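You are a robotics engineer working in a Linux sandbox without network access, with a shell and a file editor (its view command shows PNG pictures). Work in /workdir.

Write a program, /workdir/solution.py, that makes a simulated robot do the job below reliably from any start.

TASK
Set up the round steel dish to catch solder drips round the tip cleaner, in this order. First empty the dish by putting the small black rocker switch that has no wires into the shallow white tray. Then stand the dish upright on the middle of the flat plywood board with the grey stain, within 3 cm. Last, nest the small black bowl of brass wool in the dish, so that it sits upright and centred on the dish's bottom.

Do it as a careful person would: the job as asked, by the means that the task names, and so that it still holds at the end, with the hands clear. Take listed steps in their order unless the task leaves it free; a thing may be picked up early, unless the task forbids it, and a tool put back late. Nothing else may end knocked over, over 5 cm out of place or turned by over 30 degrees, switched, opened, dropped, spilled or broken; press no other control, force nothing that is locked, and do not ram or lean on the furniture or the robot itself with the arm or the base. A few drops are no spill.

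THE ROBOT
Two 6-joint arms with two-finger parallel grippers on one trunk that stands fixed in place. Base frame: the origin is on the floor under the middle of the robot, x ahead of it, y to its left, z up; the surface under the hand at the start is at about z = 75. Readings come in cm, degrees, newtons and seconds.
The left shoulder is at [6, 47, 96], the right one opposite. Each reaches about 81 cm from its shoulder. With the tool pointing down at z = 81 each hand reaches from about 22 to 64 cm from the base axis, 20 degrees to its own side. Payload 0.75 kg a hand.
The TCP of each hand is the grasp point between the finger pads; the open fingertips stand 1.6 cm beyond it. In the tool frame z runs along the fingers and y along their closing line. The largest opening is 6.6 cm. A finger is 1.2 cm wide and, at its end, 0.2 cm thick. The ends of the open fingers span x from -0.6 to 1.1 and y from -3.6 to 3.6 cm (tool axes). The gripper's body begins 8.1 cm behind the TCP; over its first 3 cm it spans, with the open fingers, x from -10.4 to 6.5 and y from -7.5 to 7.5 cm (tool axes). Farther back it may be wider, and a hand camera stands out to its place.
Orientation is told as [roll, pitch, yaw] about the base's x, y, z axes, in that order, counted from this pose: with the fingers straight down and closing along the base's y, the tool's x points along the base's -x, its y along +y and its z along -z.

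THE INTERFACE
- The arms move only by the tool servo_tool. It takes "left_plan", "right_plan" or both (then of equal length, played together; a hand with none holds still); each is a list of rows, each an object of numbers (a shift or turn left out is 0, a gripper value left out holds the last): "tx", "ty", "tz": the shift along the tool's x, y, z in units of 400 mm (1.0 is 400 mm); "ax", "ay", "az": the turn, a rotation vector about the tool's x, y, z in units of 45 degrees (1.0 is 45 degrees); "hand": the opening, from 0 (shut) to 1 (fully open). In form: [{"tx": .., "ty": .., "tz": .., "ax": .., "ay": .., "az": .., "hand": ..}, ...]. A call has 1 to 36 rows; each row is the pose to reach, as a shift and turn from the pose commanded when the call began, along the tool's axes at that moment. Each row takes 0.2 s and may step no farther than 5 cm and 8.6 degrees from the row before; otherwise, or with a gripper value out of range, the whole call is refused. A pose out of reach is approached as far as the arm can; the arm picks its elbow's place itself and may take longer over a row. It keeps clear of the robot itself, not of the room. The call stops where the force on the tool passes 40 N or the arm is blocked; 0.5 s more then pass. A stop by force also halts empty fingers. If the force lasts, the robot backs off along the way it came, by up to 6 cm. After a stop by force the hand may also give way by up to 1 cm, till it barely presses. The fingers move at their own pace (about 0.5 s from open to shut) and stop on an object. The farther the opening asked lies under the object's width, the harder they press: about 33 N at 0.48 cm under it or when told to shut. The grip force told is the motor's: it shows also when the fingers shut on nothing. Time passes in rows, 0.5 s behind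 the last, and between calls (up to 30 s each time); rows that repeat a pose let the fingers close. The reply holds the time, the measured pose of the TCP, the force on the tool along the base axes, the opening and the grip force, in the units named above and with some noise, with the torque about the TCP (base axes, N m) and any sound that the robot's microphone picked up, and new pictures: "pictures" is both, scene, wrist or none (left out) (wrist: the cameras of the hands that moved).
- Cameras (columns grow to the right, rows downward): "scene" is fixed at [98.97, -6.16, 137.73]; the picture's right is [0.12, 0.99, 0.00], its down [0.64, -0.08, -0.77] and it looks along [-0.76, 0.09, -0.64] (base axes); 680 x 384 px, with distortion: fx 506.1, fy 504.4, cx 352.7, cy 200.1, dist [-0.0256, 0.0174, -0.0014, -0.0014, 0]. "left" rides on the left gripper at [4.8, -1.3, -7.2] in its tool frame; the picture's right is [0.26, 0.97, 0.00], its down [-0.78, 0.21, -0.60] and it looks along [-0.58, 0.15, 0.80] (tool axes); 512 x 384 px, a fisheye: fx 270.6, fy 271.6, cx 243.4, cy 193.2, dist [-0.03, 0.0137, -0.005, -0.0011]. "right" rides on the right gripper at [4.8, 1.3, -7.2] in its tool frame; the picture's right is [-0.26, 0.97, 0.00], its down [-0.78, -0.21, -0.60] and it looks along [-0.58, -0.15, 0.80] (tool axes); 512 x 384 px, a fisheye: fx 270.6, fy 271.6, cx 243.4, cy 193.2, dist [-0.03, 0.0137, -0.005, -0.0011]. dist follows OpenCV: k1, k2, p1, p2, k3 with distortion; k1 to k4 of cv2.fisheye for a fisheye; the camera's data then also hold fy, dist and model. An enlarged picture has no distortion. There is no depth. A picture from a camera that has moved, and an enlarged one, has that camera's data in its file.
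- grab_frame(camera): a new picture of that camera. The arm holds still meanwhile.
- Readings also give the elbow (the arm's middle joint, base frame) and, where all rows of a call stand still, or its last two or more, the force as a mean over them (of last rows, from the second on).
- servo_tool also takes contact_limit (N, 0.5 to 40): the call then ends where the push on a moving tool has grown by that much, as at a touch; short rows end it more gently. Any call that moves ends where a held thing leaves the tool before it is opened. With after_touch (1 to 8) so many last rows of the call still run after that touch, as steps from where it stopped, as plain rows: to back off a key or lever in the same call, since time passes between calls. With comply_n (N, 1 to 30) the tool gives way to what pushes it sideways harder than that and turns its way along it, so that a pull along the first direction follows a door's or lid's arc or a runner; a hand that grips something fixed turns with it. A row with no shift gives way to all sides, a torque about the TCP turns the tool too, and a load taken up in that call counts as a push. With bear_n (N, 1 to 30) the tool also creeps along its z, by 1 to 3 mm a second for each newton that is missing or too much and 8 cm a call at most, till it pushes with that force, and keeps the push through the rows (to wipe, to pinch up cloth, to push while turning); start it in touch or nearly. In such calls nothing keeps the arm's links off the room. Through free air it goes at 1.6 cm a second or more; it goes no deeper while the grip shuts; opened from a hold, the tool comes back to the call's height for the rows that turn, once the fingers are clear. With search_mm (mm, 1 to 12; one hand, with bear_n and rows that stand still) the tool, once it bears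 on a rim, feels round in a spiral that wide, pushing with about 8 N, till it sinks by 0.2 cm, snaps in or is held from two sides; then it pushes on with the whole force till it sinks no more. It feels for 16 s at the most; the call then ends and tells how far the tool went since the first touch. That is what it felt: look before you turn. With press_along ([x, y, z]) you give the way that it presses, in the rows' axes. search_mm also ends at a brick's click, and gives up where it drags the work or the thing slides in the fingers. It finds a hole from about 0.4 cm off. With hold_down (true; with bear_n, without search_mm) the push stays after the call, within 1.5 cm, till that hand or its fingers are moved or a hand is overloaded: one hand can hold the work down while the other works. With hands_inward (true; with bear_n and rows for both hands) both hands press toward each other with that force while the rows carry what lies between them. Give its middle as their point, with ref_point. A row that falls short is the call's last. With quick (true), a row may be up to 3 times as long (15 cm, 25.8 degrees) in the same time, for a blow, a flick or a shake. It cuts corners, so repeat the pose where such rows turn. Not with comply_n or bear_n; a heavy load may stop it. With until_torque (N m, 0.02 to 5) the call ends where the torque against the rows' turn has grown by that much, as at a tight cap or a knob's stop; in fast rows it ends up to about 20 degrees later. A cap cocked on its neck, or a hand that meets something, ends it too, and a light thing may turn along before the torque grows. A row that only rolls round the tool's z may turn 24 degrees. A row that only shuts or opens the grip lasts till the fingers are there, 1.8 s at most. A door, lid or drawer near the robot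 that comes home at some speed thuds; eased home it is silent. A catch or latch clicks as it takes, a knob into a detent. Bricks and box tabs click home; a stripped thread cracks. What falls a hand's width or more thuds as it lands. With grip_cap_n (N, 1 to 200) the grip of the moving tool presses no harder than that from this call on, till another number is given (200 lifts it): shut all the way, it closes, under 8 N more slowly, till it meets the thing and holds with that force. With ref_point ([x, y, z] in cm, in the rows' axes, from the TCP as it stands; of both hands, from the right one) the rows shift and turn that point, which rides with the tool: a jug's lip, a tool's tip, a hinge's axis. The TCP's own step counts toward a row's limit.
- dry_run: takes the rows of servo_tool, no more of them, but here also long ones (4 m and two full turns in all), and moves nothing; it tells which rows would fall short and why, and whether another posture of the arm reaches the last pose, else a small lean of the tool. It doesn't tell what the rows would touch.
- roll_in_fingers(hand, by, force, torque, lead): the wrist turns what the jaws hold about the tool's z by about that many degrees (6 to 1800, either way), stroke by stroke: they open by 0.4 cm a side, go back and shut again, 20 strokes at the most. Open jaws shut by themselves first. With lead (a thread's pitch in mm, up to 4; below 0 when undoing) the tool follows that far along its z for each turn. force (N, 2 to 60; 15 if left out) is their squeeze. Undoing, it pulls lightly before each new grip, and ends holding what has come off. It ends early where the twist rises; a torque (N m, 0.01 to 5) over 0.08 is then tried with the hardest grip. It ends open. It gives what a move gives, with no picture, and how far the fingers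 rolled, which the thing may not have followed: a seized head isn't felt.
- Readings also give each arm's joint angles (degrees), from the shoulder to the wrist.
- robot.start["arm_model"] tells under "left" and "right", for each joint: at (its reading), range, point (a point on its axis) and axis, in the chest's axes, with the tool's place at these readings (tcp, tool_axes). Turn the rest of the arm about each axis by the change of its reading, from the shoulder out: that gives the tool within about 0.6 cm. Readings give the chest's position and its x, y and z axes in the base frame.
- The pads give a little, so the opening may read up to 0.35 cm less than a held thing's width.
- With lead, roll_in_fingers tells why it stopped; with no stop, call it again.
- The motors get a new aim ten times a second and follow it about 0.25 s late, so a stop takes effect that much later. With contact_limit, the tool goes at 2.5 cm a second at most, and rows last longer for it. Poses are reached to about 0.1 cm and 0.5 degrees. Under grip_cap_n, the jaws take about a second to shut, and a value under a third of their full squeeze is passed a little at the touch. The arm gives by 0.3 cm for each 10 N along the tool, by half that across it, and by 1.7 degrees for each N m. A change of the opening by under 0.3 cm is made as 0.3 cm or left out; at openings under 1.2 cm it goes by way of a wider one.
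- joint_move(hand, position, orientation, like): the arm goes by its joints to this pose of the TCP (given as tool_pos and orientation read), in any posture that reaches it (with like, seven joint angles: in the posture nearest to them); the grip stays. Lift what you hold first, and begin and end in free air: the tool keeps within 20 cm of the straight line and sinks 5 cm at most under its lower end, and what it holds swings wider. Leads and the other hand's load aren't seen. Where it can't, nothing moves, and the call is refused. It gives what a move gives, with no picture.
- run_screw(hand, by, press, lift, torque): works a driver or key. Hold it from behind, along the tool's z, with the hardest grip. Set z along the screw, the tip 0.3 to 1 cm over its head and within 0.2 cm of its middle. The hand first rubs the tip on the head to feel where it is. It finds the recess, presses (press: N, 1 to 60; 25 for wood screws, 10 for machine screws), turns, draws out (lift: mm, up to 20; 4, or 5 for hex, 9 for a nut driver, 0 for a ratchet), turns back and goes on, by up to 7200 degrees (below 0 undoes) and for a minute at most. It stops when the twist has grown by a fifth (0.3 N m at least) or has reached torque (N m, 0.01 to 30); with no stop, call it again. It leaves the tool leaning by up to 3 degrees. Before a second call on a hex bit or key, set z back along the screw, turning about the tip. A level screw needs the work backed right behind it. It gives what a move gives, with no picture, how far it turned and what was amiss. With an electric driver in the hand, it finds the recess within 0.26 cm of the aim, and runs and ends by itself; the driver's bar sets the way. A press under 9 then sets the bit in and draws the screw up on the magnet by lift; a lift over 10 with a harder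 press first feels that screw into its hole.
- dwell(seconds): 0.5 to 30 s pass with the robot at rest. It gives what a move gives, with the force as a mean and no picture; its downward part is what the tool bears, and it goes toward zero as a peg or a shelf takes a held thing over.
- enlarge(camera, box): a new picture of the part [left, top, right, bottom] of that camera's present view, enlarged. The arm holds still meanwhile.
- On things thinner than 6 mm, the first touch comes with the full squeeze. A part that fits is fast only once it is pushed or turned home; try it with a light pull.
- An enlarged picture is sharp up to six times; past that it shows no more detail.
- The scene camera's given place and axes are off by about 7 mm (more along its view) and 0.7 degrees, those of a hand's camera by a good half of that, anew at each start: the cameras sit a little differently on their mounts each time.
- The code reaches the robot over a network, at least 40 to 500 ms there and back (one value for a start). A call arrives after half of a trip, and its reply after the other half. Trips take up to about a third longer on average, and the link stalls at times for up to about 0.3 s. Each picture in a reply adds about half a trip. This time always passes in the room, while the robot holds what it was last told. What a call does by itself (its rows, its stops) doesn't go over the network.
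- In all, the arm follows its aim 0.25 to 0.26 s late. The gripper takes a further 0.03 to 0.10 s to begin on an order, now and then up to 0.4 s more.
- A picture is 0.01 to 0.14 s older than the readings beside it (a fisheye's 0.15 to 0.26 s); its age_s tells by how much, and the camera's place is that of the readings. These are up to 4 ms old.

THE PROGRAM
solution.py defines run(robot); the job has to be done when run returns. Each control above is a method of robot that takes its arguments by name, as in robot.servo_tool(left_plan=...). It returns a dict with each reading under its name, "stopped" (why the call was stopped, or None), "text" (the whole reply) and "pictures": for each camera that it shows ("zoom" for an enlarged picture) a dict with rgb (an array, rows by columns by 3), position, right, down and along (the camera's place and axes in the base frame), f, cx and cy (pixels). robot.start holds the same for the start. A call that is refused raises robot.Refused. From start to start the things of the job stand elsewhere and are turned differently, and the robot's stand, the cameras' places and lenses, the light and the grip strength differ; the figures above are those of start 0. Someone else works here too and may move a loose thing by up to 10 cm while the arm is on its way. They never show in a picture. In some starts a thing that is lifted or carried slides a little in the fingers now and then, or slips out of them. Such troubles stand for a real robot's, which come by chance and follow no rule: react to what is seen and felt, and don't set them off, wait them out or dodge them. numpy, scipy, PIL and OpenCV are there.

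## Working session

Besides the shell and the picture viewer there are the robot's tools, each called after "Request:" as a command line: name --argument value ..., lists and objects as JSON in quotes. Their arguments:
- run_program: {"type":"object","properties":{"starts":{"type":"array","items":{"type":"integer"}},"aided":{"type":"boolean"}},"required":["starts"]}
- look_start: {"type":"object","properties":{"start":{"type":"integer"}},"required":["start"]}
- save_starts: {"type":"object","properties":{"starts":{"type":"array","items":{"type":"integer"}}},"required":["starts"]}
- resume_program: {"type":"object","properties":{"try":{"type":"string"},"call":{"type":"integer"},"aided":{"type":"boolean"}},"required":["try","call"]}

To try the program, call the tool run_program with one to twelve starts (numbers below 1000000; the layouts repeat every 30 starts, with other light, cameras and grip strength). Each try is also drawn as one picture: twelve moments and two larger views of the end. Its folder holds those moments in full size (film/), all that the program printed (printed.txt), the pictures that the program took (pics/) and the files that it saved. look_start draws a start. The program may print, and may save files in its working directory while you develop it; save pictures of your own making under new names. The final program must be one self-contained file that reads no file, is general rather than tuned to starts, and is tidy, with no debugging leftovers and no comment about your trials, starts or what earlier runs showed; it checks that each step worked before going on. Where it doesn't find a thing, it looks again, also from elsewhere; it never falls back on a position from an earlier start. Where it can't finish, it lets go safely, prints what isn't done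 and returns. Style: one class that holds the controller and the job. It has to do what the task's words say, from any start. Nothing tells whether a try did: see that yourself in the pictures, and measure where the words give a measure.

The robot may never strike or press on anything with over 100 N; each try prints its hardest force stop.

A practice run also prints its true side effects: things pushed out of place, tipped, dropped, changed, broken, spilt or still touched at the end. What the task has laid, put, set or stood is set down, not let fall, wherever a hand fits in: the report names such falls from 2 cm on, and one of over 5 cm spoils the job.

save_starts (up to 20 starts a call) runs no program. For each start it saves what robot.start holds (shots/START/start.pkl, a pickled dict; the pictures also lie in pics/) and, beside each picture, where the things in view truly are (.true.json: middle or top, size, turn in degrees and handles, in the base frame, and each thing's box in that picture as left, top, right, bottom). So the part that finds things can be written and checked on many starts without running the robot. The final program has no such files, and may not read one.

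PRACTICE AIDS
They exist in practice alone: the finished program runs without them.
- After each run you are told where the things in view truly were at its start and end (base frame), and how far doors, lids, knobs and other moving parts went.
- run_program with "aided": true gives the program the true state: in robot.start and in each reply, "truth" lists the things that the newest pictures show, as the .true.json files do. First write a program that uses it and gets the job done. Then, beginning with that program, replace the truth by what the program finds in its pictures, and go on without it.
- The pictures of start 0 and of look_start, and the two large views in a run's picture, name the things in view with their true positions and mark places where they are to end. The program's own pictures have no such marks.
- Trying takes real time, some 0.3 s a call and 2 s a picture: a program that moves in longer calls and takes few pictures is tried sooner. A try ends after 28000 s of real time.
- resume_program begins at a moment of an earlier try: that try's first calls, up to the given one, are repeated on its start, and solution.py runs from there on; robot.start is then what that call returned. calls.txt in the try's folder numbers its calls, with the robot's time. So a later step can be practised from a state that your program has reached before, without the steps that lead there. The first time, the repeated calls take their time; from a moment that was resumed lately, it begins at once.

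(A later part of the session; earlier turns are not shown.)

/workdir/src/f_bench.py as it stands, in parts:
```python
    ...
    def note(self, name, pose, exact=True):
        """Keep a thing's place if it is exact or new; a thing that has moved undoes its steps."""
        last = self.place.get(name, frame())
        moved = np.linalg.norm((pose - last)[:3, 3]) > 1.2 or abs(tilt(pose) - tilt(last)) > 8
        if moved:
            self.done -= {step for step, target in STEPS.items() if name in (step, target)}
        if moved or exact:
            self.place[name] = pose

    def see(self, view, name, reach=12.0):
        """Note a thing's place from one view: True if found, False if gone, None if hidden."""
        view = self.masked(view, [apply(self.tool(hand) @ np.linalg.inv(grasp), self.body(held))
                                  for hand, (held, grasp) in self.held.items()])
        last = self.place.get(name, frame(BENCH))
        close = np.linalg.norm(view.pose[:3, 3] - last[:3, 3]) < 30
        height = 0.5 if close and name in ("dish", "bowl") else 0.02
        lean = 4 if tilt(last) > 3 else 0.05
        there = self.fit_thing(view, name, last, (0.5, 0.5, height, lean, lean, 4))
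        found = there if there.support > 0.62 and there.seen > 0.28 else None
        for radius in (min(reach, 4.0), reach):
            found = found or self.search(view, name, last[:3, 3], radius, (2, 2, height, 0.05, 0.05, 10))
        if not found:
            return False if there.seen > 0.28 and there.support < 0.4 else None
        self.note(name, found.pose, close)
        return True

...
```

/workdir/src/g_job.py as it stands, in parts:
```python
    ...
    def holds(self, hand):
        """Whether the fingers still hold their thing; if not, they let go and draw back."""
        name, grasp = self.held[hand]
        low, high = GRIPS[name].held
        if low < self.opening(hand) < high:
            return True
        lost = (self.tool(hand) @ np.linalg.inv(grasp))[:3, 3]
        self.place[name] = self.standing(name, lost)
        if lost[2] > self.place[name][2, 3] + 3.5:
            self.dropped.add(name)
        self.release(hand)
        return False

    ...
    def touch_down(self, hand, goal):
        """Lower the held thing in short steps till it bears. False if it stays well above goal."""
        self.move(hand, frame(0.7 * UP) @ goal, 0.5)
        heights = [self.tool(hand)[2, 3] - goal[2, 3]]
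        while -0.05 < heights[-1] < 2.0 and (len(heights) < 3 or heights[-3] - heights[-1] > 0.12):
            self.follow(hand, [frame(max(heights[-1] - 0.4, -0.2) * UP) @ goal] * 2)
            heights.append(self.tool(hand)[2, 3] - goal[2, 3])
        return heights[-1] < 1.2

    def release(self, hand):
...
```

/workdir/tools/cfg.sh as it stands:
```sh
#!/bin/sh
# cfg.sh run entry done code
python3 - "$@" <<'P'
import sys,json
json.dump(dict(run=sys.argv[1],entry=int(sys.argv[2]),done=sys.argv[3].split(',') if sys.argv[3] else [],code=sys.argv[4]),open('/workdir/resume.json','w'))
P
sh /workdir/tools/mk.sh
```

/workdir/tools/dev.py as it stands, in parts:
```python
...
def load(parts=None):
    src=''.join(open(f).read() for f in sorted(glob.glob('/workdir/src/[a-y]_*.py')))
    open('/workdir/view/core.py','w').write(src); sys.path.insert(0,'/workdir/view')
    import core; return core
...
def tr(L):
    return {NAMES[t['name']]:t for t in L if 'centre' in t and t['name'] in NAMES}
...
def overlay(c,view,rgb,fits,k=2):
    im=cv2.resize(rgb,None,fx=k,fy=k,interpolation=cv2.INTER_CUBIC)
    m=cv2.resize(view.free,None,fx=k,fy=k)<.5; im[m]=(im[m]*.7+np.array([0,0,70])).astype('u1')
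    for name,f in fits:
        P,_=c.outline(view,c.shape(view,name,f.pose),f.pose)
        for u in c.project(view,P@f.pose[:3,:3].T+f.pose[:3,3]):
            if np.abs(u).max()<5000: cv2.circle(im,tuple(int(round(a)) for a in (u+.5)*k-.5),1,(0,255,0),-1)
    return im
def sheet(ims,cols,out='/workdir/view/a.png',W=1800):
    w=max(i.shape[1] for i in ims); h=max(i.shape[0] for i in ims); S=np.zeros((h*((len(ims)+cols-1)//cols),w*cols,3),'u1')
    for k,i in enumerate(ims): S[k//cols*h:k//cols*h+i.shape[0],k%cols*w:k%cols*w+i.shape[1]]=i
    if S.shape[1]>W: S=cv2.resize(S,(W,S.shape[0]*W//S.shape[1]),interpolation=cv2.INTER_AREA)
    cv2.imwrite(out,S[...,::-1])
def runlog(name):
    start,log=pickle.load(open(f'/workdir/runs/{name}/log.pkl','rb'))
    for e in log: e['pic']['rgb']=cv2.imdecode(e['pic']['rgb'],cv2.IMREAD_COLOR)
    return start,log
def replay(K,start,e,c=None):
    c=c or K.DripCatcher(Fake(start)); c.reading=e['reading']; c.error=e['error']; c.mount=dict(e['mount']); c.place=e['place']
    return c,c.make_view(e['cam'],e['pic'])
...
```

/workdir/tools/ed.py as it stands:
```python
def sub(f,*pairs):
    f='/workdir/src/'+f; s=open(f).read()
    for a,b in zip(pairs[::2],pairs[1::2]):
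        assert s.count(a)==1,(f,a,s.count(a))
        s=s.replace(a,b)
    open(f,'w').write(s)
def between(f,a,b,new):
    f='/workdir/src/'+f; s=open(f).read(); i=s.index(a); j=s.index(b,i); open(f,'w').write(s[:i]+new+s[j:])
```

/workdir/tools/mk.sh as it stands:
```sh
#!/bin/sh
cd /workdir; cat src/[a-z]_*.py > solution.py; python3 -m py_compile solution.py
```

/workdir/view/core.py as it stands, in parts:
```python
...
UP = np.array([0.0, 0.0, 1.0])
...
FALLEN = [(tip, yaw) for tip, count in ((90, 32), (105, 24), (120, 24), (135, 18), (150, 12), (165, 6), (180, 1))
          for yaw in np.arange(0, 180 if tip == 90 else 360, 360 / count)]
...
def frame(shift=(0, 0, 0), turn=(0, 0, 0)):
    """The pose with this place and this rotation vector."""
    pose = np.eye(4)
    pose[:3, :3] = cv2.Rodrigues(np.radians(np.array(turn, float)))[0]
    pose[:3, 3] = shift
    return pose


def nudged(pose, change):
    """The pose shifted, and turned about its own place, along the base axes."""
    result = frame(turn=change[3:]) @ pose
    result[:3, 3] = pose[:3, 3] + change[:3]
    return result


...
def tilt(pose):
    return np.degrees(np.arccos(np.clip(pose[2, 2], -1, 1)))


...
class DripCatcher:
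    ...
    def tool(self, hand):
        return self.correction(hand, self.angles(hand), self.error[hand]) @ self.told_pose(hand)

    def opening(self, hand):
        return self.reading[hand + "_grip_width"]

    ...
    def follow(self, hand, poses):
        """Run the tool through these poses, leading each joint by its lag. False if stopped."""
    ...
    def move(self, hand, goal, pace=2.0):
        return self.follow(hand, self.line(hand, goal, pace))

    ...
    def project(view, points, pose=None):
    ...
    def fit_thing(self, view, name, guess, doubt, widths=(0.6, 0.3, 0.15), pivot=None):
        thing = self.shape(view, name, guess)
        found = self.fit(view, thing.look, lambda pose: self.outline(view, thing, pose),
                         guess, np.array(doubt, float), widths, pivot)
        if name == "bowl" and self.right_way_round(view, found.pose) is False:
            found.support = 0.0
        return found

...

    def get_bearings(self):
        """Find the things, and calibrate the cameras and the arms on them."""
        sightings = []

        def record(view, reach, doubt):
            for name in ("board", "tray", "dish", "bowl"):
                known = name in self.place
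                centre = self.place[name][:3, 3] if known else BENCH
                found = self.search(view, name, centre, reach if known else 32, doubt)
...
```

View /workdir/runs/029_start10/film.png

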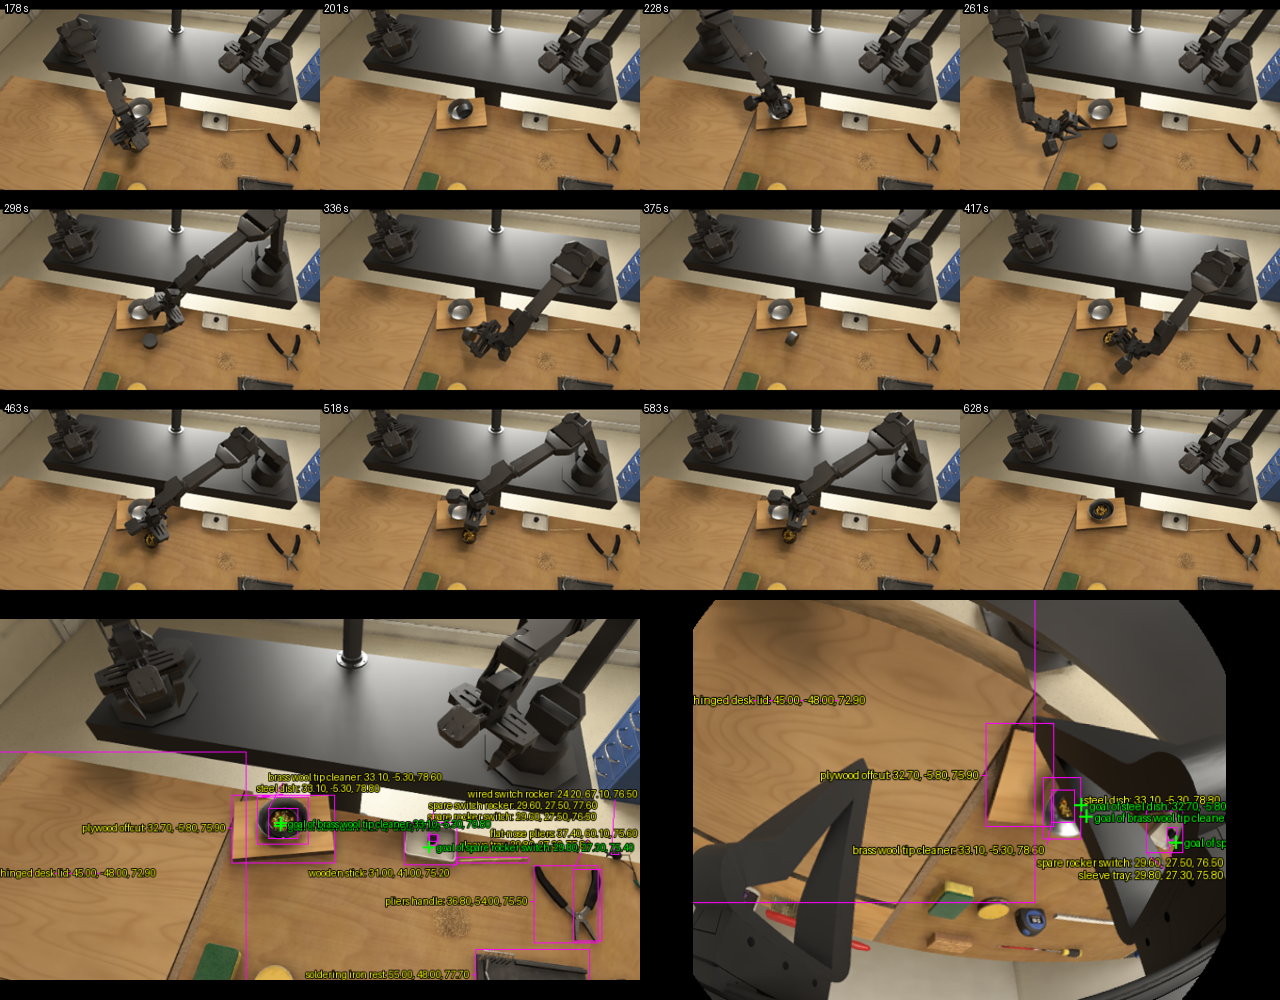

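```bash
cd /workdir && awk '/\[147\|/{p=1} p{print} /\[156\|/{exit}' runs/029_start10/printed.txt | cut -c1-170; grep -h -A2 "left the tool" runs/01[0-4]*/printed.txt | cut -c1-170
```

```text
  [147|43] hold bowl 1.00/0.72 slid [ 0.03  0.   -0.04 -0.59 -0.6   0.27] tilt 0.8 off [0.54 0.28 0.29] true tilt 0
  [147|43] see left dish None 0.10/0.06
  [148|44] see scene dish True 0.62/0.39 [34.05 -5.26 77.35] tilt 0  off [0.85 0.34 0.6 ] true tilt 0
  [149|44] move left [45.11  2.39 82.95] lean 11 err [ 0.   -0.02 -0.07 -0.   -0.    0.08] q [49. 50. 57. -0. 62.  3.] F [-1.8, 3.5, -8.7] w 5.99
   !! [150] stopped stopped in row 7 (left hand): the held thing left the tool; the commanded pose is now the measured one
  [150|44] carry True [33.75 -5.17 80.74] err [ 8.48  5.38  5.41 -0.39 -0.97  8.16] q [53. 46. 57. -0. 65.  4.] F [-3.4, 3.9, -0.8] w 3.37
  [151|45] hold bowl 0.00/0.57 0.00/0.57 0.00/0.58 0.00/0.69 0.00/0.50 0.00/0.60 0.00/0.64 0.00/0.57 0.00/0.62 0.00/0.71 slid [0. 0. 0. 0. 0. 0.] tilt 1.0 off [-0.92 -0.3
  [151|45] see left dish True 0.98/0.57 [33.84 -5.05 77.09] tilt 0  off [0.64 0.55 0.34] true tilt 0
  [153|45] grip left 6.6 200 -> 6.59 0.0
  [154|45] move left [33.88 -4.6  86.  ] lean 10 err [-0.01 -0.28  0.35 -0.59 -0.4  -0.3 ] q [62. 47. 56.  0. 68.  5.] F [10.4, -19.6, -4.6] w 6.59
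  [155|45] grip left 6.6 200 -> 6.59 0.0
  [155|45] carry False [33.9  -5.18 80.49] err [-0.03  0.3   5.9   0.35  0.2   0.15] q [62. 47. 56.  0. 68.  5.] F [10.9, -20.3, -3.7] w 6.59
  [156|46] see scene dish True 0.84/0.69 [33.92 -5.34 77.1 ] tilt 0  off [0.72 0.26 0.35] true tilt 0
   !! [115] stopped stopped in row 24 (right hand): the held thing left the tool; the commanded pose is now the measured one
  [116|38] grip right 6.6 200 -> 6.55 0.1
  [117|38] grip right 6.6 200 -> 6.55 0.0
--
   !! [123] stopped stopped in row 19 (right hand): the held thing left the tool; the commanded pose is now the measured one
  [124|39] grip right 6.6 200 -> 6.59 0.0
  [125|39] grip right 6.6 200 -> 6.59 0.0
```

```bash
cd /workdir/tools && python3 - <<'E'
from ed import *
sub('g_job.py','''        if low < self.opening(hand) < high:
''','''        if low < self.opening(hand) < high and "left the tool" not in str(self.reading["stopped"]):
''',
'''        """Lower the held thing in short steps till it bears. False if it stays well above goal."""
        self.move(hand, frame(0.7 * UP) @ goal, 0.5)
        heights = [self.tool(hand)[2, 3] - goal[2, 3]]
        while -0.05 < heights[-1] < 2.0 and (len(heights) < 3 or heights[-3] - heights[-1] > 0.12):
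            self.follow(hand, [frame(max(heights[-1] - 0.4, -0.2) * UP) @ goal] * 2)
            heights.append(self.tool(hand)[2, 3] - goal[2, 3])
        return heights[-1] < 1.2
''','''        """Lower the held thing in short steps till it bears. False if it is lost or stays well above goal."""
        self.move(hand, frame(0.7 * UP) @ goal, 0.5)
        heights = [np.inf, np.inf]
        while self.holds(hand):
            heights.append(self.tool(hand)[2, 3] - goal[2, 3])
            if not -0.05 < heights[-1] < 2.0 or heights[-3] - heights[-1] < 0.12:
                return heights[-1] < 1.2
            self.follow(hand, [frame(max(heights[-1] - 0.4, -0.2) * UP) @ goal] * 2)
        return False
''')
sub('f_bench.py','''        last = self.place.get(name, frame())
''','''        last = self.place.get(name, frame())
        if tilt(pose) < 5:
            pose = nudged(pose, np.r_[0, 0, 0, np.degrees(np.cross(pose[:3, 2], UP))])
''','lean = 4 if tilt(last) > 3 else 0.05','lean = 4 if tilt(last) > 1 else 0.05')
E
cd ..; for d in runs/013_* runs/014_*; do echo $d $(grep -c "PLAN" $d/printed.txt); grep -h "left the tool\|## truth" $d/printed.txt | awk '/left the tool/{print; next} {gsub(/[][,]/,""); dx=$4-$8; dy=$5-$9; if (dx*dx+dy*dy>4 && $6-$10<1 && $10-$6<1) print}' | cut -c1-120; done
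```

```text
runs/013_start2 3
runs/013_start3 4
   !! [115] stopped stopped in row 24 (right hand): the held thing left the tool; the commanded pose is now the measured
   ## truth bowl 54.3 -13.6 78.5 -> 35.7 -14.9 78.6 tilt 0
runs/013_start4 3
runs/013_start5 3
runs/013_start6 3
runs/013_start7 3
runs/014_start10 3
runs/014_start11 4
   ## truth bowl 47.9 -23.2 76.4 -> 51.8 -19.4 76.4 tilt 0
runs/014_start12 3
   !! [123] stopped stopped in row 19 (right hand): the held thing left the tool; the commanded pose is now the measured
runs/014_start13 3
runs/014_start14 3
runs/014_start15 3
runs/014_start16 3
runs/014_start17 3
runs/014_start18 3
runs/014_start19 4
   ## truth board 32.6 -11.5 75.9 -> 36.0 -8.6 75.9 tilt 0
runs/014_start8 3
   ## truth board 34.8 -6.8 75.9 -> 38.3 -2.4 75.9 tilt 0
runs/014_start9 3
```

```bash
cd /workdir/tools && python3 - <<'E'
from dev import *
for run in ('014_start10','014_start13','014_start16'):
    start,log=pickle.load(open(f'/workdir/runs/{run}/log.pkl','rb'))
    print(run,[(i,e['call'],e['cam'],[(h,v[0]) for h,v in e['held'].items()][0]) for i,e in enumerate(log) if e['held']])
    print({n:P[:2,3].round() for n,P in log[15]['place'].items()}, 'board yaw',np.degrees(np.arctan2(log[15]['place']['board'][1,0],log[15]['place']['board'][0,0])))
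E
```

```text
014_start10 [(17, 44, 'left', ('left', 'switch')), (18, 45, 'scene', ('left', 'switch')), (19, 48, 'left', ('left', 'switch')), (27, 75, 'left', ('left', 'dish')), (28, 76, 'scene', ('left', 'dish')), (29, 79, 'left', ('left', 'dish')), (30, 80, 'scene', ('left', 'dish')), (38, 108, 'right', ('right', 'bowl')), (39, 109, 'scene', ('right', 'bowl')), (40, 111, 'right', ('right', 'bowl'))]
{'board': array([33., -6.]), 'dish': array([53., 10.]), 'bowl': array([49., -3.]), 'tray': array([31., 28.]), 'switch': array([54., 10.])} board yaw 107.90469630032834
014_start13 [(20, 54, 'left', ('left', 'switch')), (21, 55, 'scene', ('left', 'switch')), (22, 58, 'left', ('left', 'switch')), (30, 90, 'left', ('left', 'dish')), (31, 91, 'scene', ('left', 'dish')), (32, 94, 'left', ('left', 'dish')), (33, 95, 'scene', ('left', 'dish')), (41, 131, 'right', ('right', 'bowl')), (42, 132, 'scene', ('right', 'bowl')), (43, 135, 'right', ('right', 'bowl'))]
{'board': array([39., -7.]), 'tray': array([41., 19.]), 'dish': array([58.,  5.]), 'bowl': array([ 60., -10.]), 'switch': array([58.,  5.])} board yaw 3.8918334526343554
014_start16 [(17, 52, 'left', ('left', 'switch')), (18, 53, 'scene', ('left', 'switch')), (19, 55, 'left', ('left', 'switch')), (27, 84, 'left', ('left', 'dish')), (28, 85, 'scene', ('left', 'dish')), (29, 88, 'left', ('left', 'dish')), (30, 89, 'scene', ('left', 'dish')), (38, 121, 'right', ('right', 'bowl')), (39, 122, 'scene', ('right', 'bowl')), (40, 124, 'right', ('right', 'bowl'))]
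{'board': array([33.,  6.]), 'tray': array([37., 23.]), 'dish': array([53., 10.]), 'bowl': array([ 52., -10.]), 'switch': array([53.,  9.])} board yaw 173.8877120543952
```

```bash
cd /workdir/tools && sh cfg.sh 014_start10 28 switch "s.drop(9,'dish','board',pics=False); s.find('board'); s.find('dish',True); h=s.pick('dish'); h and s.put(h)"
```

```text
(no output)
```

Request:
resume_program --try "014_start10" --call 76 --aided true

```text
start 10: the program ran to its end; ended at 258 s after 85 calls; force stops 0; side effects: none; picture: runs/030_start10/film.png
truly, at the start (base frame, cm): spare rocker switch middle [53.0, 10.0, 76.5], turned -90.0 degrees; sleeve tray top [29.8, 27.3, 75.4], turned 91.0 degrees; steel dish middle [53.0, 10.0, 77.0], turned -90.0 degrees; plywood offcut middle [32.7, -5.8, 75.9], turned -73.0 degrees; brass wool tip cleaner middle [48.7, -3.1, 76.4], turned 168.0 degrees; sleeve tray middle [29.8, 27.3, 75.8], turned 91.0 degrees; spare switch rocker middle [53.0, 10.0, 77.6], turned to -8.0 degrees (shut -8.0, open 8.0); wooden stick middle [31.0, 41.0, 75.2], turned -76.0 degrees; sponge middle [66.0, -9.0, 76.6]; wax tin middle [66.0, 2.0, 76.0], turned -90.0 degrees; pliers handle middle [36.8, 54.0, 75.5], turned to 41.0 degrees (shut 0.0, open 44.0); tape measure middle [66.0, 13.0, 78.3], turned -80.0 degrees; soldering iron rest middle [55.0, 48.0, 77.7], turned -86.0 degrees
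truly, at the end (base frame, cm): spare rocker switch middle [29.6, 27.5, 76.5], turned -91.0 degrees; sleeve tray top [29.8, 27.3, 75.4], turned 91.0 degrees; steel dish middle [32.3, -7.0, 78.8], turned -129.0 degrees; plywood offcut middle [32.7, -5.8, 75.9], turned -73.0 degrees; brass wool tip cleaner middle [32.4, -6.9, 78.6], turned 169.0 degrees; spare switch rocker middle [29.6, 27.5, 77.6], turned to -8.0 degrees (shut -8.0, open 8.0); sleeve tray middle [29.8, 27.3, 75.8], turned 91.0 degrees; wooden stick middle [31.0, 41.0, 75.2], turned -76.0 degrees; pliers handle middle [36.8, 54.0, 75.5], turned to 41.0 degrees (shut 0.0, open 44.0); hinged desk lid middle [45.0, -48.0, 72.9], turned to -0.0 degrees (shut 0.0, open 80.0); flat-nose pliers middle [37.4, 60.1, 75.6], turned -90.0 degrees; soldering iron rest middle [55.0, 48.0, 77.7], turned -86.0 degrees
truly, parts that move: spare switch rocker turns from -8 (shut) to 8 (open) degrees: -8 at the start, -8 to -8 on the way, -8 at the end; pliers handle turns from 0 (shut) to 44 (open) degrees: 41 at the start, 41 to 41 on the way, 41 at the end; hinged desk lid turns from 0 (shut) to 80 (open) degrees: -0 at the start, -0 to -0 on the way, -0 at the end; wired switch rocker turns from -8 (shut) to 8 (open) degrees: -8 at the start, -8 to -8 on the way, -8 at the end
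ne 0.59/0.44 0.31/0.32 0.49/0.32 0.31/0.32 0.49/0.32
  [62|17] move right [48.91 -2.94 80.35] lean 16 err [ 0.11  0.09  0.23  0.3  -0.41 -0.11] q [46. 54. 55. -0. 57. -1.] F [21.5, 20.5, -7.0] w 6.07
  [63|17] carry True [32.97 -6.02 80.2 ] err [ 0.07  0.1   4.68 -0.07  0.02  0.22] q [56. 26. 97.  2. 43. -6.] F [11.0, 14.7, -5.6] w 6.07
  [64|18] hold bowl 0.96/0.71 slid [ 0.04 -0.04 -0.04  0.93  0.02 -0.6 ] tilt 1.1 off [0.24 0.22 0.2 ] true tilt 1
  [64|18] see right dish True 1.00/0.40 [32.61 -6.2  76.8 ] tilt 0  off [0.31 0.2  0.05] true tilt 0
  [69|18] trim True 5 err [-0.04  0.04 -0.05 -1.11 -0.53 12.75] q [56. 26. 97.  2. 43. -6.] F [8.8, 13.7, -7.7] w 6.07
  [70|18] move right [32.76 -6.08 80.77] lean 16 err [ 0.17 -0.08  0.15  0.04 -0.3   0.29] q [57. 30. 99. -2. 36. 11.] F [0.9, -1.0, 4.8] w 6.07
  [75|18] touch True 0.85(5) 0.43(4) 0.28(10) 0.12(11) 0.07(14) -0.06(11) err [-0.01  0.16 -0.06  0.29  0.12  0.1 ] q [57. 31. 99. -2. 35. 10.] F [-7.3, -7.7, 11.3] w 6.07
  [76|18] grip right 6.6 200 -> 6.47 0.1
  [77|18] move right [31.74 -7.45 86.  ] lean 16 err [-0.15 -0.37 -0.96 -0.83  0.6  -0.46] q [ 57.  23. 102.  -2.  41.  11.] F [8.6, 12.5, -6.9] w 6.59
  [78|18] grip right 6.6 200 -> 6.59 0.0
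   ## truth dish [32.3, -6.4, 78.8] -> [32.3, -7.0, 78.8] tilt 0
   ## truth bowl [32.7, -6.3, 83.2] -> [32.4, -6.9, 78.6] tilt 0
  [79|19] see right board True 0.74/0.61 [33.1  -5.59 75.01] tilt 0  off [0.4  0.21 0.01] true tilt 0
  [79|19] see right dish True 1.00/0.81 [32.69 -6.76 76.77] tilt 0  off [0.39 0.24 0.02] true tilt 0
  [79|19] see right bowl True 0.93/1.00 [32.71 -6.71 77.33] tilt 0  off [0.31 0.19 0.13] true tilt 0
  [79|19] DONE bowl [0.02 0.05 0.56]
  [80|19] move right [ 26. -30. 102.] lean 0 err [-0.3  -0.15  0.06  0.17  0.09  0.02] q [ 40. -18. 117.  -1.  83.   0.] F [2.4, 3.5, -6.8] w 6.59
  [81|20] see scene board True 0.88/1.00 [33.15 -5.66 75.  ] tilt 0  off [0.45 0.14 0.  ] true tilt 0
  [82|21] see scene tray True 0.75/1.00 [29.83 27.21 75.02] tilt 0  off [ 0.03 -0.09  0.02] true tilt 0
  [83|22] see scene dish True 0.71/1.00 [32.98 -6.77 76.77] tilt 0  off [0.68 0.23 0.02] true tilt 0
  [84|23] see scene bowl True 0.97/1.00 [32.99 -6.68 77.33] tilt 0  off [0.59 0.22 0.13] true tilt 0
  [85|24] see scene switch True 1.00/1.00 [29.67 27.53 75.41] tilt 0  off [0.07 0.03 0.06] true tilt 0
switch to tray: done
dish to board: done
bowl to dish: done
TRUE dish-board 1.26 bowl-dish 0.14 switch-tray 0.28 tilts [0, 0, 0] calls 85 pics 25
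```

```bash
cd /workdir && cat > tools/brief.sh <<'E'
#!/bin/sh
grep "PLAN\|FALLEN\|truth\|touch\|grip .* 0 \|hold\|see .* $2\|!!\|trim False\|Stopped" /workdir/runs/$1/printed.txt | cut -c1-${3:-140}
E
sh tools/brief.sh 030_start10 dish | head -40
```

```text
   ## truth dish [52.6, 9.8, 79.0] -> [40.8, -0.8, 78.3] tilt 22
  [10|1] see right dish True 0.29/0.90 0.34/0.90 0.97/0.92 [40.55 -0.94 76.5 ] tilt 20 [0.33 0.12] off [0.42 0.1  0.12] true tilt 22
  [10|1] PLAN dish left q 0 lean 16 strain 0.2 gap 2.68 0.6s
  [13|2] see left dish True 0.94/0.90 [40.51 -0.8  76.62] tilt 21 [0.35 0.12] off [0.42 0.24 0.23] true tilt 22
  [16|3] see left dish True 0.96/0.79 [40.48 -0.8  76.72] tilt 22 [0.36 0.11] off [0.41 0.24 0.32] true tilt 22
  [20|4] see left dish True 0.91/0.76 [40.54 -0.85 76.7 ] tilt 22 [0.35 0.12] off [0.46 0.19 0.3 ] true tilt 22
  [24|5] see left dish True 0.92/0.74 [40.55 -0.84 76.64] tilt 22 [0.35 0.11] off [0.47 0.18 0.24] true tilt 22
  [25|5] grip left 0 200 -> 0.33 29.3
  [27|6] hold dish 0.93/0.58 slid [-0.41 -0.69  0.94  5.49 -6.87 -0.31] tilt 29.7 off [0.51 0.16 0.06] true tilt 30
  [30|7] hold dish 0.98/0.58 slid [ 0.09 -0.18 -0.12  1.21  1.    0.02] tilt 1.9 off [0.6  0.29 0.25] true tilt 2
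  [39|8] touch True 1.23(-6) 0.82(-6) 0.22(3) 0.22(6) 0.20(11) err [ 0.01 -0.33  0.2  -0.78 -0.33 -0.35] q [ 74.  48.  66. -19.  60. -18.] F
   ## truth dish [32.2, -5.8, 80.1] -> [32.3, -6.4, 78.8] tilt 0
  [43|9] see left dish True 0.98/0.86 [32.88 -6.14 76.9 ] tilt 0  off [0.58 0.26 0.15] true tilt 0
  [44|10] see scene dish True 0.65/1.00 [32.94 -6.23 76.9 ] tilt 0  off [0.64 0.17 0.15] true tilt 0
  [45|11] PLAN bowl right q 0 lean 16 strain 0.3 gap 1.50 1.1s
  [58|15] grip right 0 20 -> 6.07 19.3
  [60|16] hold bowl 1.00/0.71 slid [ 0.02  0.   -0.03  0.69 -0.1  -0.44] tilt 0.9 off [0.3  0.27 0.21] true tilt 0
  [60|16] see right dish None 0.00/0.00
  [61|17] see scene dish None 0.59/0.44 0.31/0.32 0.49/0.32 0.31/0.32 0.49/0.32
  [64|18] hold bowl 0.96/0.71 slid [ 0.04 -0.04 -0.04  0.93  0.02 -0.6 ] tilt 1.1 off [0.24 0.22 0.2 ] true tilt 1
  [64|18] see right dish True 1.00/0.40 [32.61 -6.2  76.8 ] tilt 0  off [0.31 0.2  0.05] true tilt 0
  [75|18] touch True 0.85(5) 0.43(4) 0.28(10) 0.12(11) 0.07(14) -0.06(11) err [-0.01  0.16 -0.06  0.29  0.12  0.1 ] q [57. 31. 99. -2. 35. 1
   ## truth dish [32.3, -6.4, 78.8] -> [32.3, -7.0, 78.8] tilt 0
   ## truth bowl [32.7, -6.3, 83.2] -> [32.4, -6.9, 78.6] tilt 0
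  [79|19] see right dish True 1.00/0.81 [32.69 -6.76 76.77] tilt 0  off [0.39 0.24 0.02] true tilt 0
  [83|22] see scene dish True 0.71/1.00 [32.98 -6.77 76.77] tilt 0  off [0.68 0.23 0.02] true tilt 0
```

```bash
cd /workdir/tools && sh cfg.sh 014_start13 21 "" "s.drop(15.6,'switch','tray',pics=False); s.find('tray'); s.find('switch',True); h=s.pick('switch'); h and s.put(h); s.done|={'dish','bowl'}"
```

```text
(no output)
```

Request:
resume_program --try "014_start13" --call 55 --aided true

```text
start 13: the program ran to its end; ended at 686 s after 269 calls; force stops 0; side effects: none; picture: runs/031_start13/film.png
truly, at the start (base frame, cm): spare rocker switch middle [58.0, 5.0, 76.5], turned -90.0 degrees; sleeve tray top [40.6, 18.3, 75.4], turned 3.0 degrees; steel dish middle [58.0, 5.0, 77.0], turned -90.0 degrees; plywood offcut middle [38.8, -6.9, 75.9], turned -176.0 degrees; brass wool tip cleaner middle [60.1, -9.8, 76.4], turned -156.0 degrees; sleeve tray middle [40.6, 18.3, 75.8], turned 3.0 degrees; wooden stick middle [36.0, 36.0, 75.2], turned -76.0 degrees; spare switch rocker middle [58.0, 5.0, 77.6], turned to -8.0 degrees (shut -8.0, open 8.0); pliers handle middle [41.8, 49.0, 75.5], turned to 41.0 degrees (shut 0.0, open 44.0); soldering iron rest middle [60.0, 42.9, 77.7], turned -86.0 degrees; tape measure middle [71.0, 8.0, 78.3], turned -80.0 degrees
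truly, at the end (base frame, cm): spare rocker switch middle [40.2, 18.8, 76.4], turned 38.0 degrees; sleeve tray top [40.6, 18.2, 75.4], turned 3.0 degrees; steel dish middle [58.0, 5.0, 77.0], turned -90.0 degrees; plywood offcut middle [38.8, -6.9, 75.9], turned -176.0 degrees; brass wool tip cleaner middle [60.1, -9.8, 76.4], turned -156.0 degrees; wooden stick middle [36.0, 36.0, 75.2], turned -76.0 degrees; spare switch rocker middle [40.1, 17.7, 76.6], turned to -8.0 degrees (shut -8.0, open 8.0); sleeve tray middle [40.6, 18.2, 75.8], turned 3.0 degrees; pliers handle middle [41.8, 49.0, 75.5], turned to 41.0 degrees (shut 0.0, open 44.0); flat-nose pliers middle [42.4, 55.1, 75.6], turned -90.0 degrees; wired rocker switch middle [29.8, 62.8, 75.9], turned -36.0 degrees; hinged desk lid middle [50.0, -53.0, 72.9], turned to -0.0 degrees (shut 0.0, open 80.0); soldering iron rest middle [60.0, 42.9, 77.7], turned -86.0 degrees
truly, parts that move: spare switch rocker turns from -8 (shut) to 8 (open) degrees: -8 at the start, -8 to -8 on the way, -8 at the end; pliers handle turns from 0 (shut) to 44 (open) degrees: 41 at the start, 41 to 41 on the way, 41 at the end; wired switch rocker turns from -8 (shut) to 8 (open) degrees: -8 at the start, -8 to -8 on the way, -8 at the end; hinged desk lid turns from 0 (shut) to 80 (open) degrees: -0 at the start, -0 to -0 on the way, -0 at the end
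. -0. 55.  1.] F [-11.8, -23.6, -4.3] w 6.59
  [253|121] see right tray True 0.77/1.00 [40.62 18.38 75.02] tilt 0  off [0.02 0.18 0.02] true tilt 0
  [254|122] see scene dish True 0.96/1.00 [58.4   5.07 75.15] tilt 0  off [0.41 0.07 0.2 ] true tilt 0
  [255|123] see scene bowl True 0.92/1.00 [60.28 -9.56 75.  ] tilt 0  off [0.18 0.24 0.  ] true tilt 0
  [256|124] see scene switch True 0.81/1.00 [40.46 19.85 76.23] tilt 81 [-0.   -0.99] off [ 0.26 -0.08  0.  ] true tilt 82
  [257|125] see scene tray None 0.50/1.00 0.50/1.00 0.50/1.00
  [258|125] move right [ 26. -30. 102.] lean 0 err [ 0.12  0.24  0.54  1.23 -0.5   0.3 ] q [ 40. -18. 116.   1.  81.   0.] F [9.5, 9.0, 3.4] w 6.59
  [259|125] move left [37.11 21.37 92.03] lean 3 err [-0.09  0.02  0.22  1.03  0.73  0.01] q [ 39.  12. 102.   0.  65.   0.] F [-12.6, 9.4, -1.0] w 6.56
  [260|126] see left tray None 0.48/0.96 0.48/0.96 0.48/0.96
  [261|126] move left [ 26.  30. 102.] lean 0 err [ 0.17 -0.01 -0.18 -1.1  -0.85  0.21] q [ 40. -18. 118.   1.  80.  -0.] F [10.0, -10.0, 3.4] w 6.56
  [262|126] move right [34.66  6.56 94.02] lean 26 err [-0.19 -0.13 -0.55 -1.32  0.66 -0.12] q [62. 36. 64.  0. 56.  1.] F [-11.0, -23.6, -4.2] w 6.59
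  [263|127] see right tray True 0.73/1.00 [40.35 18.34 75.02] tilt 0  off [-0.25  0.14  0.02] true tilt 0
  [264|127] move right [ 26. -30. 102.] lean 0 err [ 0.12  0.23  0.52  1.34 -0.8   0.1 ] q [ 40. -18. 116.   1.  81.   0.] F [9.6, 8.6, 3.3] w 6.59
  [265|127] move left [36.59 22.9  92.03] lean 3 err [ 0.11 -0.   -0.14  0.91  1.1  -0.37] q [ 38.  10. 105.   1.  64.  -1.] F [-12.1, 8.5, -1.9] w 6.56
  [266|128] see left switch True 0.85/1.00 [40.51 19.76 76.22] tilt 87 [-0.02 -1.  ] off [ 0.29 -0.19 -0.11] true tilt 82
  [266|128] PLAN switch left q 0 lean 0 strain 0.1 gap 1.17 0.3s
  [267|128] move left [40.46 18.31 87.57] lean 0 err [ 0.13 -0.04  0.42  0.05 -0.    0.52] q [ 39.  25.  91.   1.  65. -56.] F [-11.4, 10.0, 0.5] w 6.56
  [268|129] see left tray None 0.57/0.95 0.50/0.96 0.50/0.96
  [268|129] see left switch True 0.83/1.00 [40.51 19.78 76.22] tilt 89 [-0.06 -1.  ] off [ 0.24 -0.17 -0.16] true tilt 82
  [268|129] DONE switch [-0.4   1.54  1.2 ]
Stopped: too many tries
  [269|129] move left [ 26.  30. 102.] lean 0 err [-0.24  0.17 -0.38 -0.97 -0.84  0.  ] q [ 40. -19. 118.   1.  80.  -0.] F [10.7, -6.3, 2.4] w 6.56
switch to tray: done
dish to board: done
bowl to dish: done
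TRUE dish-board 22.59 bowl-dish 14.95 switch-tray 0.72 tilts [0, 0, 82] calls 269 pics 130
```

```bash
cd /workdir && sh tools/brief.sh 031_start13 switch 180 | head -40
```

```text
   ## truth switch [58.1, 4.9, 81.5] -> [53.2, 12.4, 76.0] tilt 82
  [9|1] see left switch True 0.12/1.00 0.81/1.00 0.69/1.00 0.54/1.00 0.68/1.00 0.69/1.00 0.69/1.00 0.85/1.00 0.85/1.00 0.64/1.00 [53.51 13.37 75.73] tilt 73 [-0.21 -0.93] off [ 0.0
  [9|1] PLAN switch left q 0 lean 12 strain 0.0 gap 0.75 0.2s
  [11|2] see left switch True 0.42/1.00 0.62/1.00 0.67/1.00 0.44/1.00 0.62/1.00 0.62/1.00 0.61/1.00 0.78/1.00 0.83/1.00 0.60/1.00 [53.52 13.37 75.87] tilt 93 [ 0.03 -1.  ] off [ 0.
  [15|3] see left switch True 0.82/1.00 [53.63 13.27 75.87] tilt 92 [ 0.04 -1.  ] off [ 0.47 -0.28 -0.18] true tilt 82
  [19|4] see left switch True 0.82/1.00 [53.67 13.23 75.87] tilt 93 [ 0.03 -1.  ] off [ 0.51 -0.32 -0.18] true tilt 82
  [23|5] see left switch True 0.65/1.00 [53.72 13.21 75.88] tilt 91 [ 0.06 -1.  ] off [ 0.59 -0.33 -0.15] true tilt 82
  [24|5] grip left 0 12 -> 2.24 10.4
  [26|6] hold switch  slid [0. 0. 0. 0. 0. 0.] tilt 0.4 off [ 0.62 -0.46  0.23] true tilt 82
  [29|8] hold switch  slid [0. 0. 0. 0. 0. 0.] tilt 0.6 off [ 0.74 -0.51  0.13] true tilt 82
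  [34|8] touch True 0.57(5) -0.02(6) -0.07(7) err [-0.02 -0.15 -0.07 -0.2  -0.02 -0.18] q [ 39.  31. 106.   2.  33.   2.] F [-9.8, 8.6, 7.3] w 2.18
   ## truth switch [40.4, 18.8, 78.1] -> [40.2, 18.8, 76.4] tilt 82
  [38|9] see left switch True 0.38/1.00 0.39/1.00 0.62/1.00 0.47/1.00 0.56/1.00 0.46/1.00 0.65/1.00 0.56/1.00 0.82/1.00 0.56/1.00 [40.61 19.74 76.23] tilt 92 [ 0.02 -1.  ] off [ 0.
  [49|16] see scene switch True 0.79/1.00 [40.41 19.87 76.23] tilt 82 [ 0.02 -0.99] off [ 0.24 -0.07 -0.01] true tilt 82
  [59|20] see left switch True 0.85/1.00 [40.52 19.8  76.23] tilt 87 [-0.02 -1.  ] off [ 0.3  -0.15 -0.11] true tilt 82
  [59|20] PLAN switch left q 0 lean 0 strain 0.1 gap 1.17 0.2s
  [61|21] see left switch True 0.83/1.00 [40.47 19.71 76.23] tilt 90 [-0.05 -1.  ] off [ 0.21 -0.24 -0.16] true tilt 82
  [72|28] see scene switch True 0.82/1.00 [40.47 19.84 76.23] tilt 81 [-0.01 -0.99] off [ 0.27 -0.09  0.01] true tilt 82
  [82|32] see left switch True 0.89/1.00 [40.63 19.78 76.23] tilt 88 [-0.01 -1.  ] off [ 0.41 -0.17 -0.13] true tilt 82
  [82|32] PLAN switch left q 0 lean 0 strain 0.1 gap 1.17 0.2s
  [84|33] see left switch True 0.86/1.00 [40.49 19.72 76.23] tilt 90 [-0.06 -1.  ] off [ 0.22 -0.23 -0.17] true tilt 82
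  [95|40] see scene switch True 0.82/1.00 [40.47 19.85 76.23] tilt 81 [-0.01 -0.99] off [ 0.26 -0.09  0.01] true tilt 82
  [105|44] see left switch True 0.86/1.00 [40.52 19.76 76.23] tilt 87 [-0.03 -1.  ] off [ 0.29 -0.18 -0.12] true tilt 82
  [105|44] PLAN switch left q 0 lean 0 strain 0.1 gap 1.17 0.2s
  [107|45] see left switch True 0.83/1.00 [40.52 19.73 76.23] tilt 90 [-0.06 -1.  ] off [ 0.26 -0.21 -0.17] true tilt 82
  [118|52] see scene switch True 0.82/1.00 [40.47 19.85 76.23] tilt 81 [-0.01 -0.99] off [ 0.26 -0.09  0.01] true tilt 82
  [128|56] see left switch True 0.86/1.00 [40.54 19.77 76.23] tilt 88 [-0.02 -1.  ] off [ 0.32 -0.18 -0.13] true tilt 82
  [128|56] PLAN switch left q 0 lean 0 strain 0.1 gap 1.17 0.2s
  [130|57] see left switch True 0.86/1.00 [40.47 19.76 76.23] tilt 89 [-0.05 -1.  ] off [ 0.21 -0.19 -0.16] true tilt 82
  [141|64] see scene switch True 0.82/1.00 [40.47 19.84 76.23] tilt 81 [-0.01 -0.99] off [ 0.27 -0.09  0.01] true tilt 82
  [151|68] see left switch True 0.86/1.00 [40.5  19.79 76.23] tilt 87 [-0.03 -1.  ] off [ 0.27 -0.15 -0.12] true tilt 82
  [151|68] PLAN switch left q 0 lean 0 strain 0.1 gap 1.17 0.3s
  [153|69] see left switch True 0.85/1.00 [40.48 19.74 76.23] tilt 90 [-0.05 -1.  ] off [ 0.22 -0.21 -0.17] true tilt 82
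  [164|76] see scene switch True 0.81/1.00 [40.46 19.85 76.23] tilt 81 [-0.   -0.99] off [ 0.26 -0.08  0.01] true tilt 82
  [174|80] see left switch True 0.88/1.00 [40.52 19.8  76.23] tilt 87 [-0.01 -1.  ] off [ 0.3  -0.15 -0.12] true tilt 82
  [174|80] PLAN switch left q 0 lean 0 strain 0.1 gap 1.17 0.2s
  [176|81] see left switch True 0.86/1.00 [40.46 19.77 76.23] tilt 90 [-0.05 -1.  ] off [ 0.2  -0.18 -0.16] true tilt 82
  [187|88] see scene switch True 0.81/1.00 [40.46 19.85 76.23] tilt 81 [-0.   -0.99] off [ 0.26 -0.08  0.01] true tilt 82
  [197|92] see left switch True 0.81/1.00 [40.51 19.79 76.23] tilt 87 [-0.03 -1.  ] off [ 0.28 -0.16 -0.12] true tilt 82
  [197|92] PLAN switch left q 0 lean 0 strain 0.1 gap 1.17 0.2s
```

```bash
cd /workdir && grep "see .* tray" runs/031_start13/printed.txt | head -22 | cut -c1-150; cd tools; cat > w10.py <<'E'
from dev import *
import sys
K=load()
start,log=runlog(sys.argv[1]); ims=[]
for i in map(int,sys.argv[2].split(',')):
    e=log[i]; c,v=replay(K,start,e); T=start['truth']; t=tr(T)['tray']
    P=K.frame(np.r_[t['centre'][:2],75]+[.2,.1,0],t['yaw']*K.UP if 'yaw' in t else (0,0,3))
    f=c.fit_thing(v,'tray',P,(.5,.5,.02,.05,.05,4)); print(i,v.camera,f.support,f.seen,f.pose[:3,3])
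    u=c.project(v,P[:3,3]); r=int(9*v.focal[0]/np.linalg.norm(v.pose[:3,3]-P[:3,3])); k=max(1,int(round(200/r)))
    for base in (e['pic']['rgb'],np.repeat(np.clip(v.looks['grey']*300+60,0,255).astype('u1')[...,None],3,2)):
        im=overlay(c,v,base,[('tray',f)],k); a,b=(u*k).astype(int); R=r*k
        ims.append(cv2.resize(im[max(b-R,0):b+R,max(a-R,0):a+R],(400,400)))
sheet(ims,4)
E
python3 w10.py 031_start13 125,126,127,129
```

```text
  [7|0] see scene tray True 0.96/0.50 [40.87 18.59 75.  ] tilt 0  off [ 0.27  0.29 -0.  ] true tilt 0
  [26|6] see left tray None 0.00/0.00
  [27|7] see scene tray None 0.58/0.23 0.67/0.27 0.67/0.27
  [29|8] see left tray True 0.77/0.54 [40.99 18.33 75.01] tilt 0  off [0.39 0.03 0.01] true tilt 0
  [38|9] see left tray True 0.68/0.95 [40.91 18.25 75.02] tilt 0  off [0.31 0.05 0.02] true tilt 0
  [41|11] see scene tray None 0.50/1.00 0.57/1.00 0.57/1.00
  [43|12] see left tray None 0.49/0.98 0.49/0.98 0.49/0.98
  [46|13] see right tray True 0.77/1.00 [40.62 18.43 75.03] tilt 0  off [0.02 0.23 0.03] true tilt 0
  [50|17] see scene tray None 0.50/1.00 0.55/1.00 0.55/1.00
  [53|18] see left tray None 0.49/0.98 0.49/0.98 0.49/0.98
  [56|19] see right tray True 0.77/1.00 [40.59 18.39 75.03] tilt 0  off [-0.01  0.19  0.03] true tilt 0
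  [61|21] see left tray None 0.54/0.93 0.48/0.93 0.48/0.93
  [64|23] see scene tray None 0.50/1.00 0.50/1.00 0.50/1.00
  [66|24] see left tray None 0.52/0.96 0.48/0.96 0.48/0.96
  [69|25] see right tray True 0.77/1.00 [40.58 18.41 75.03] tilt 0  off [-0.02  0.21  0.03] true tilt 0
  [73|29] see scene tray None 0.50/1.00 0.55/1.00 0.55/1.00
  [76|30] see left tray None 0.52/1.00 0.52/1.00 0.52/1.00
  [79|31] see right tray True 0.77/1.00 [40.57 18.39 75.03] tilt 0  off [-0.03  0.19  0.03] true tilt 0
  [84|33] see left tray None 0.54/0.93 0.48/0.93 0.48/0.93
  [87|35] see scene tray None 0.50/1.00 0.50/1.00 0.50/1.00
  [89|36] see left tray None 0.49/0.98 0.49/0.98 0.49/0.98
  [92|37] see right tray True 0.77/1.00 [40.63 18.41 75.03] tilt 0  off [0.03 0.21 0.03] true tilt 0
125 scene 0.5357142857142857 1.0 [40.82 18.4  75.  ]
126 left 0.5090909090909091 0.9821428571428571 [40.84 18.44 75.01]
127 right 0.7321428571428571 1.0 [40.36 18.36 75.  ]
129 left 0.5471698113207547 0.9464285714285714 [40.85 18.39 75.01]
```

View /workdir/view/a.png

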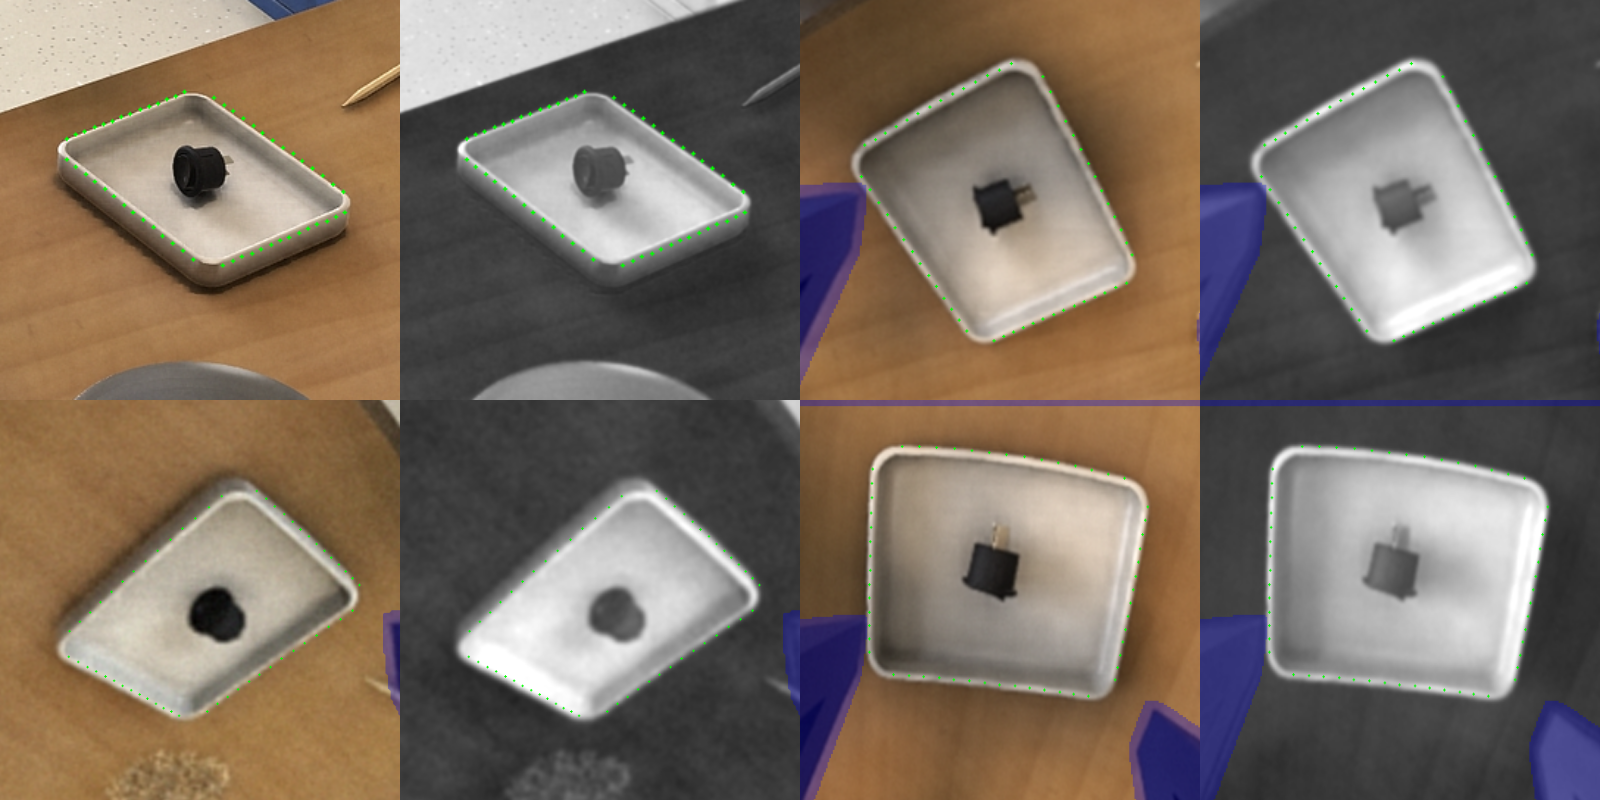

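```bash
cd /workdir/tools; cat > w11.py <<'E'
from dev import *
K=load()
D=[]
for run in sorted(glob.glob('/workdir/runs/01[34]_*')):
    run=run.split('/')[-1]; start,log=runlog(run); t=tr(start['truth']).get('tray')
    if not D: print(t)
    first=[i for i,e in enumerate(log) if 'get_bearings' not in e['tag']][0]
    for i,e in enumerate(log):
        if i<first or 'tray' not in e['place']: continue
        c,v=replay(K,start,e); c.held=e['held']; P=e['place']['tray']
        f=c.fit_thing(v,'tray',P,(.5,.5,.02,.05,.05,4))
        if f.seen>.9 and (v.camera=='scene' or np.linalg.norm(v.pose[:3,3]-P[:3,3])<36): D.append((run,i,c,v,f.pose,f.support))
print(len(D))
pickle.dump([(r,i,v,P,s) for r,i,c,v,P,s in D],open('/workdir/view/tray.pkl','wb'))
for cam in ('scene','left','right'):
    s=np.array([d[5] for d in D if d[3].camera==cam]); print(cam,len(s),np.percentile(s,[0,10,50,90]) if len(s) else '')
E
python3 w11.py; ls -la ../view/tray.pkl
```

```text
{'name': 'sleeve tray', 'centre': [36.0, 22.1, 75.8], 'size': [11.0, 8.5, 1.6], 'yaw': 108.0, 'tilt': 0, 'foot_top_z': [75.0, 76.6]}
134
scene 111 [0.45 0.59 0.86 1.  ]
left 17 [0.46 0.49 0.7  0.82]
right 6 [0.5  0.54 0.71 0.83]
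-rw-r--r-- 1 agent agent 806091793 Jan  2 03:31 ../view/tray.pkl
```

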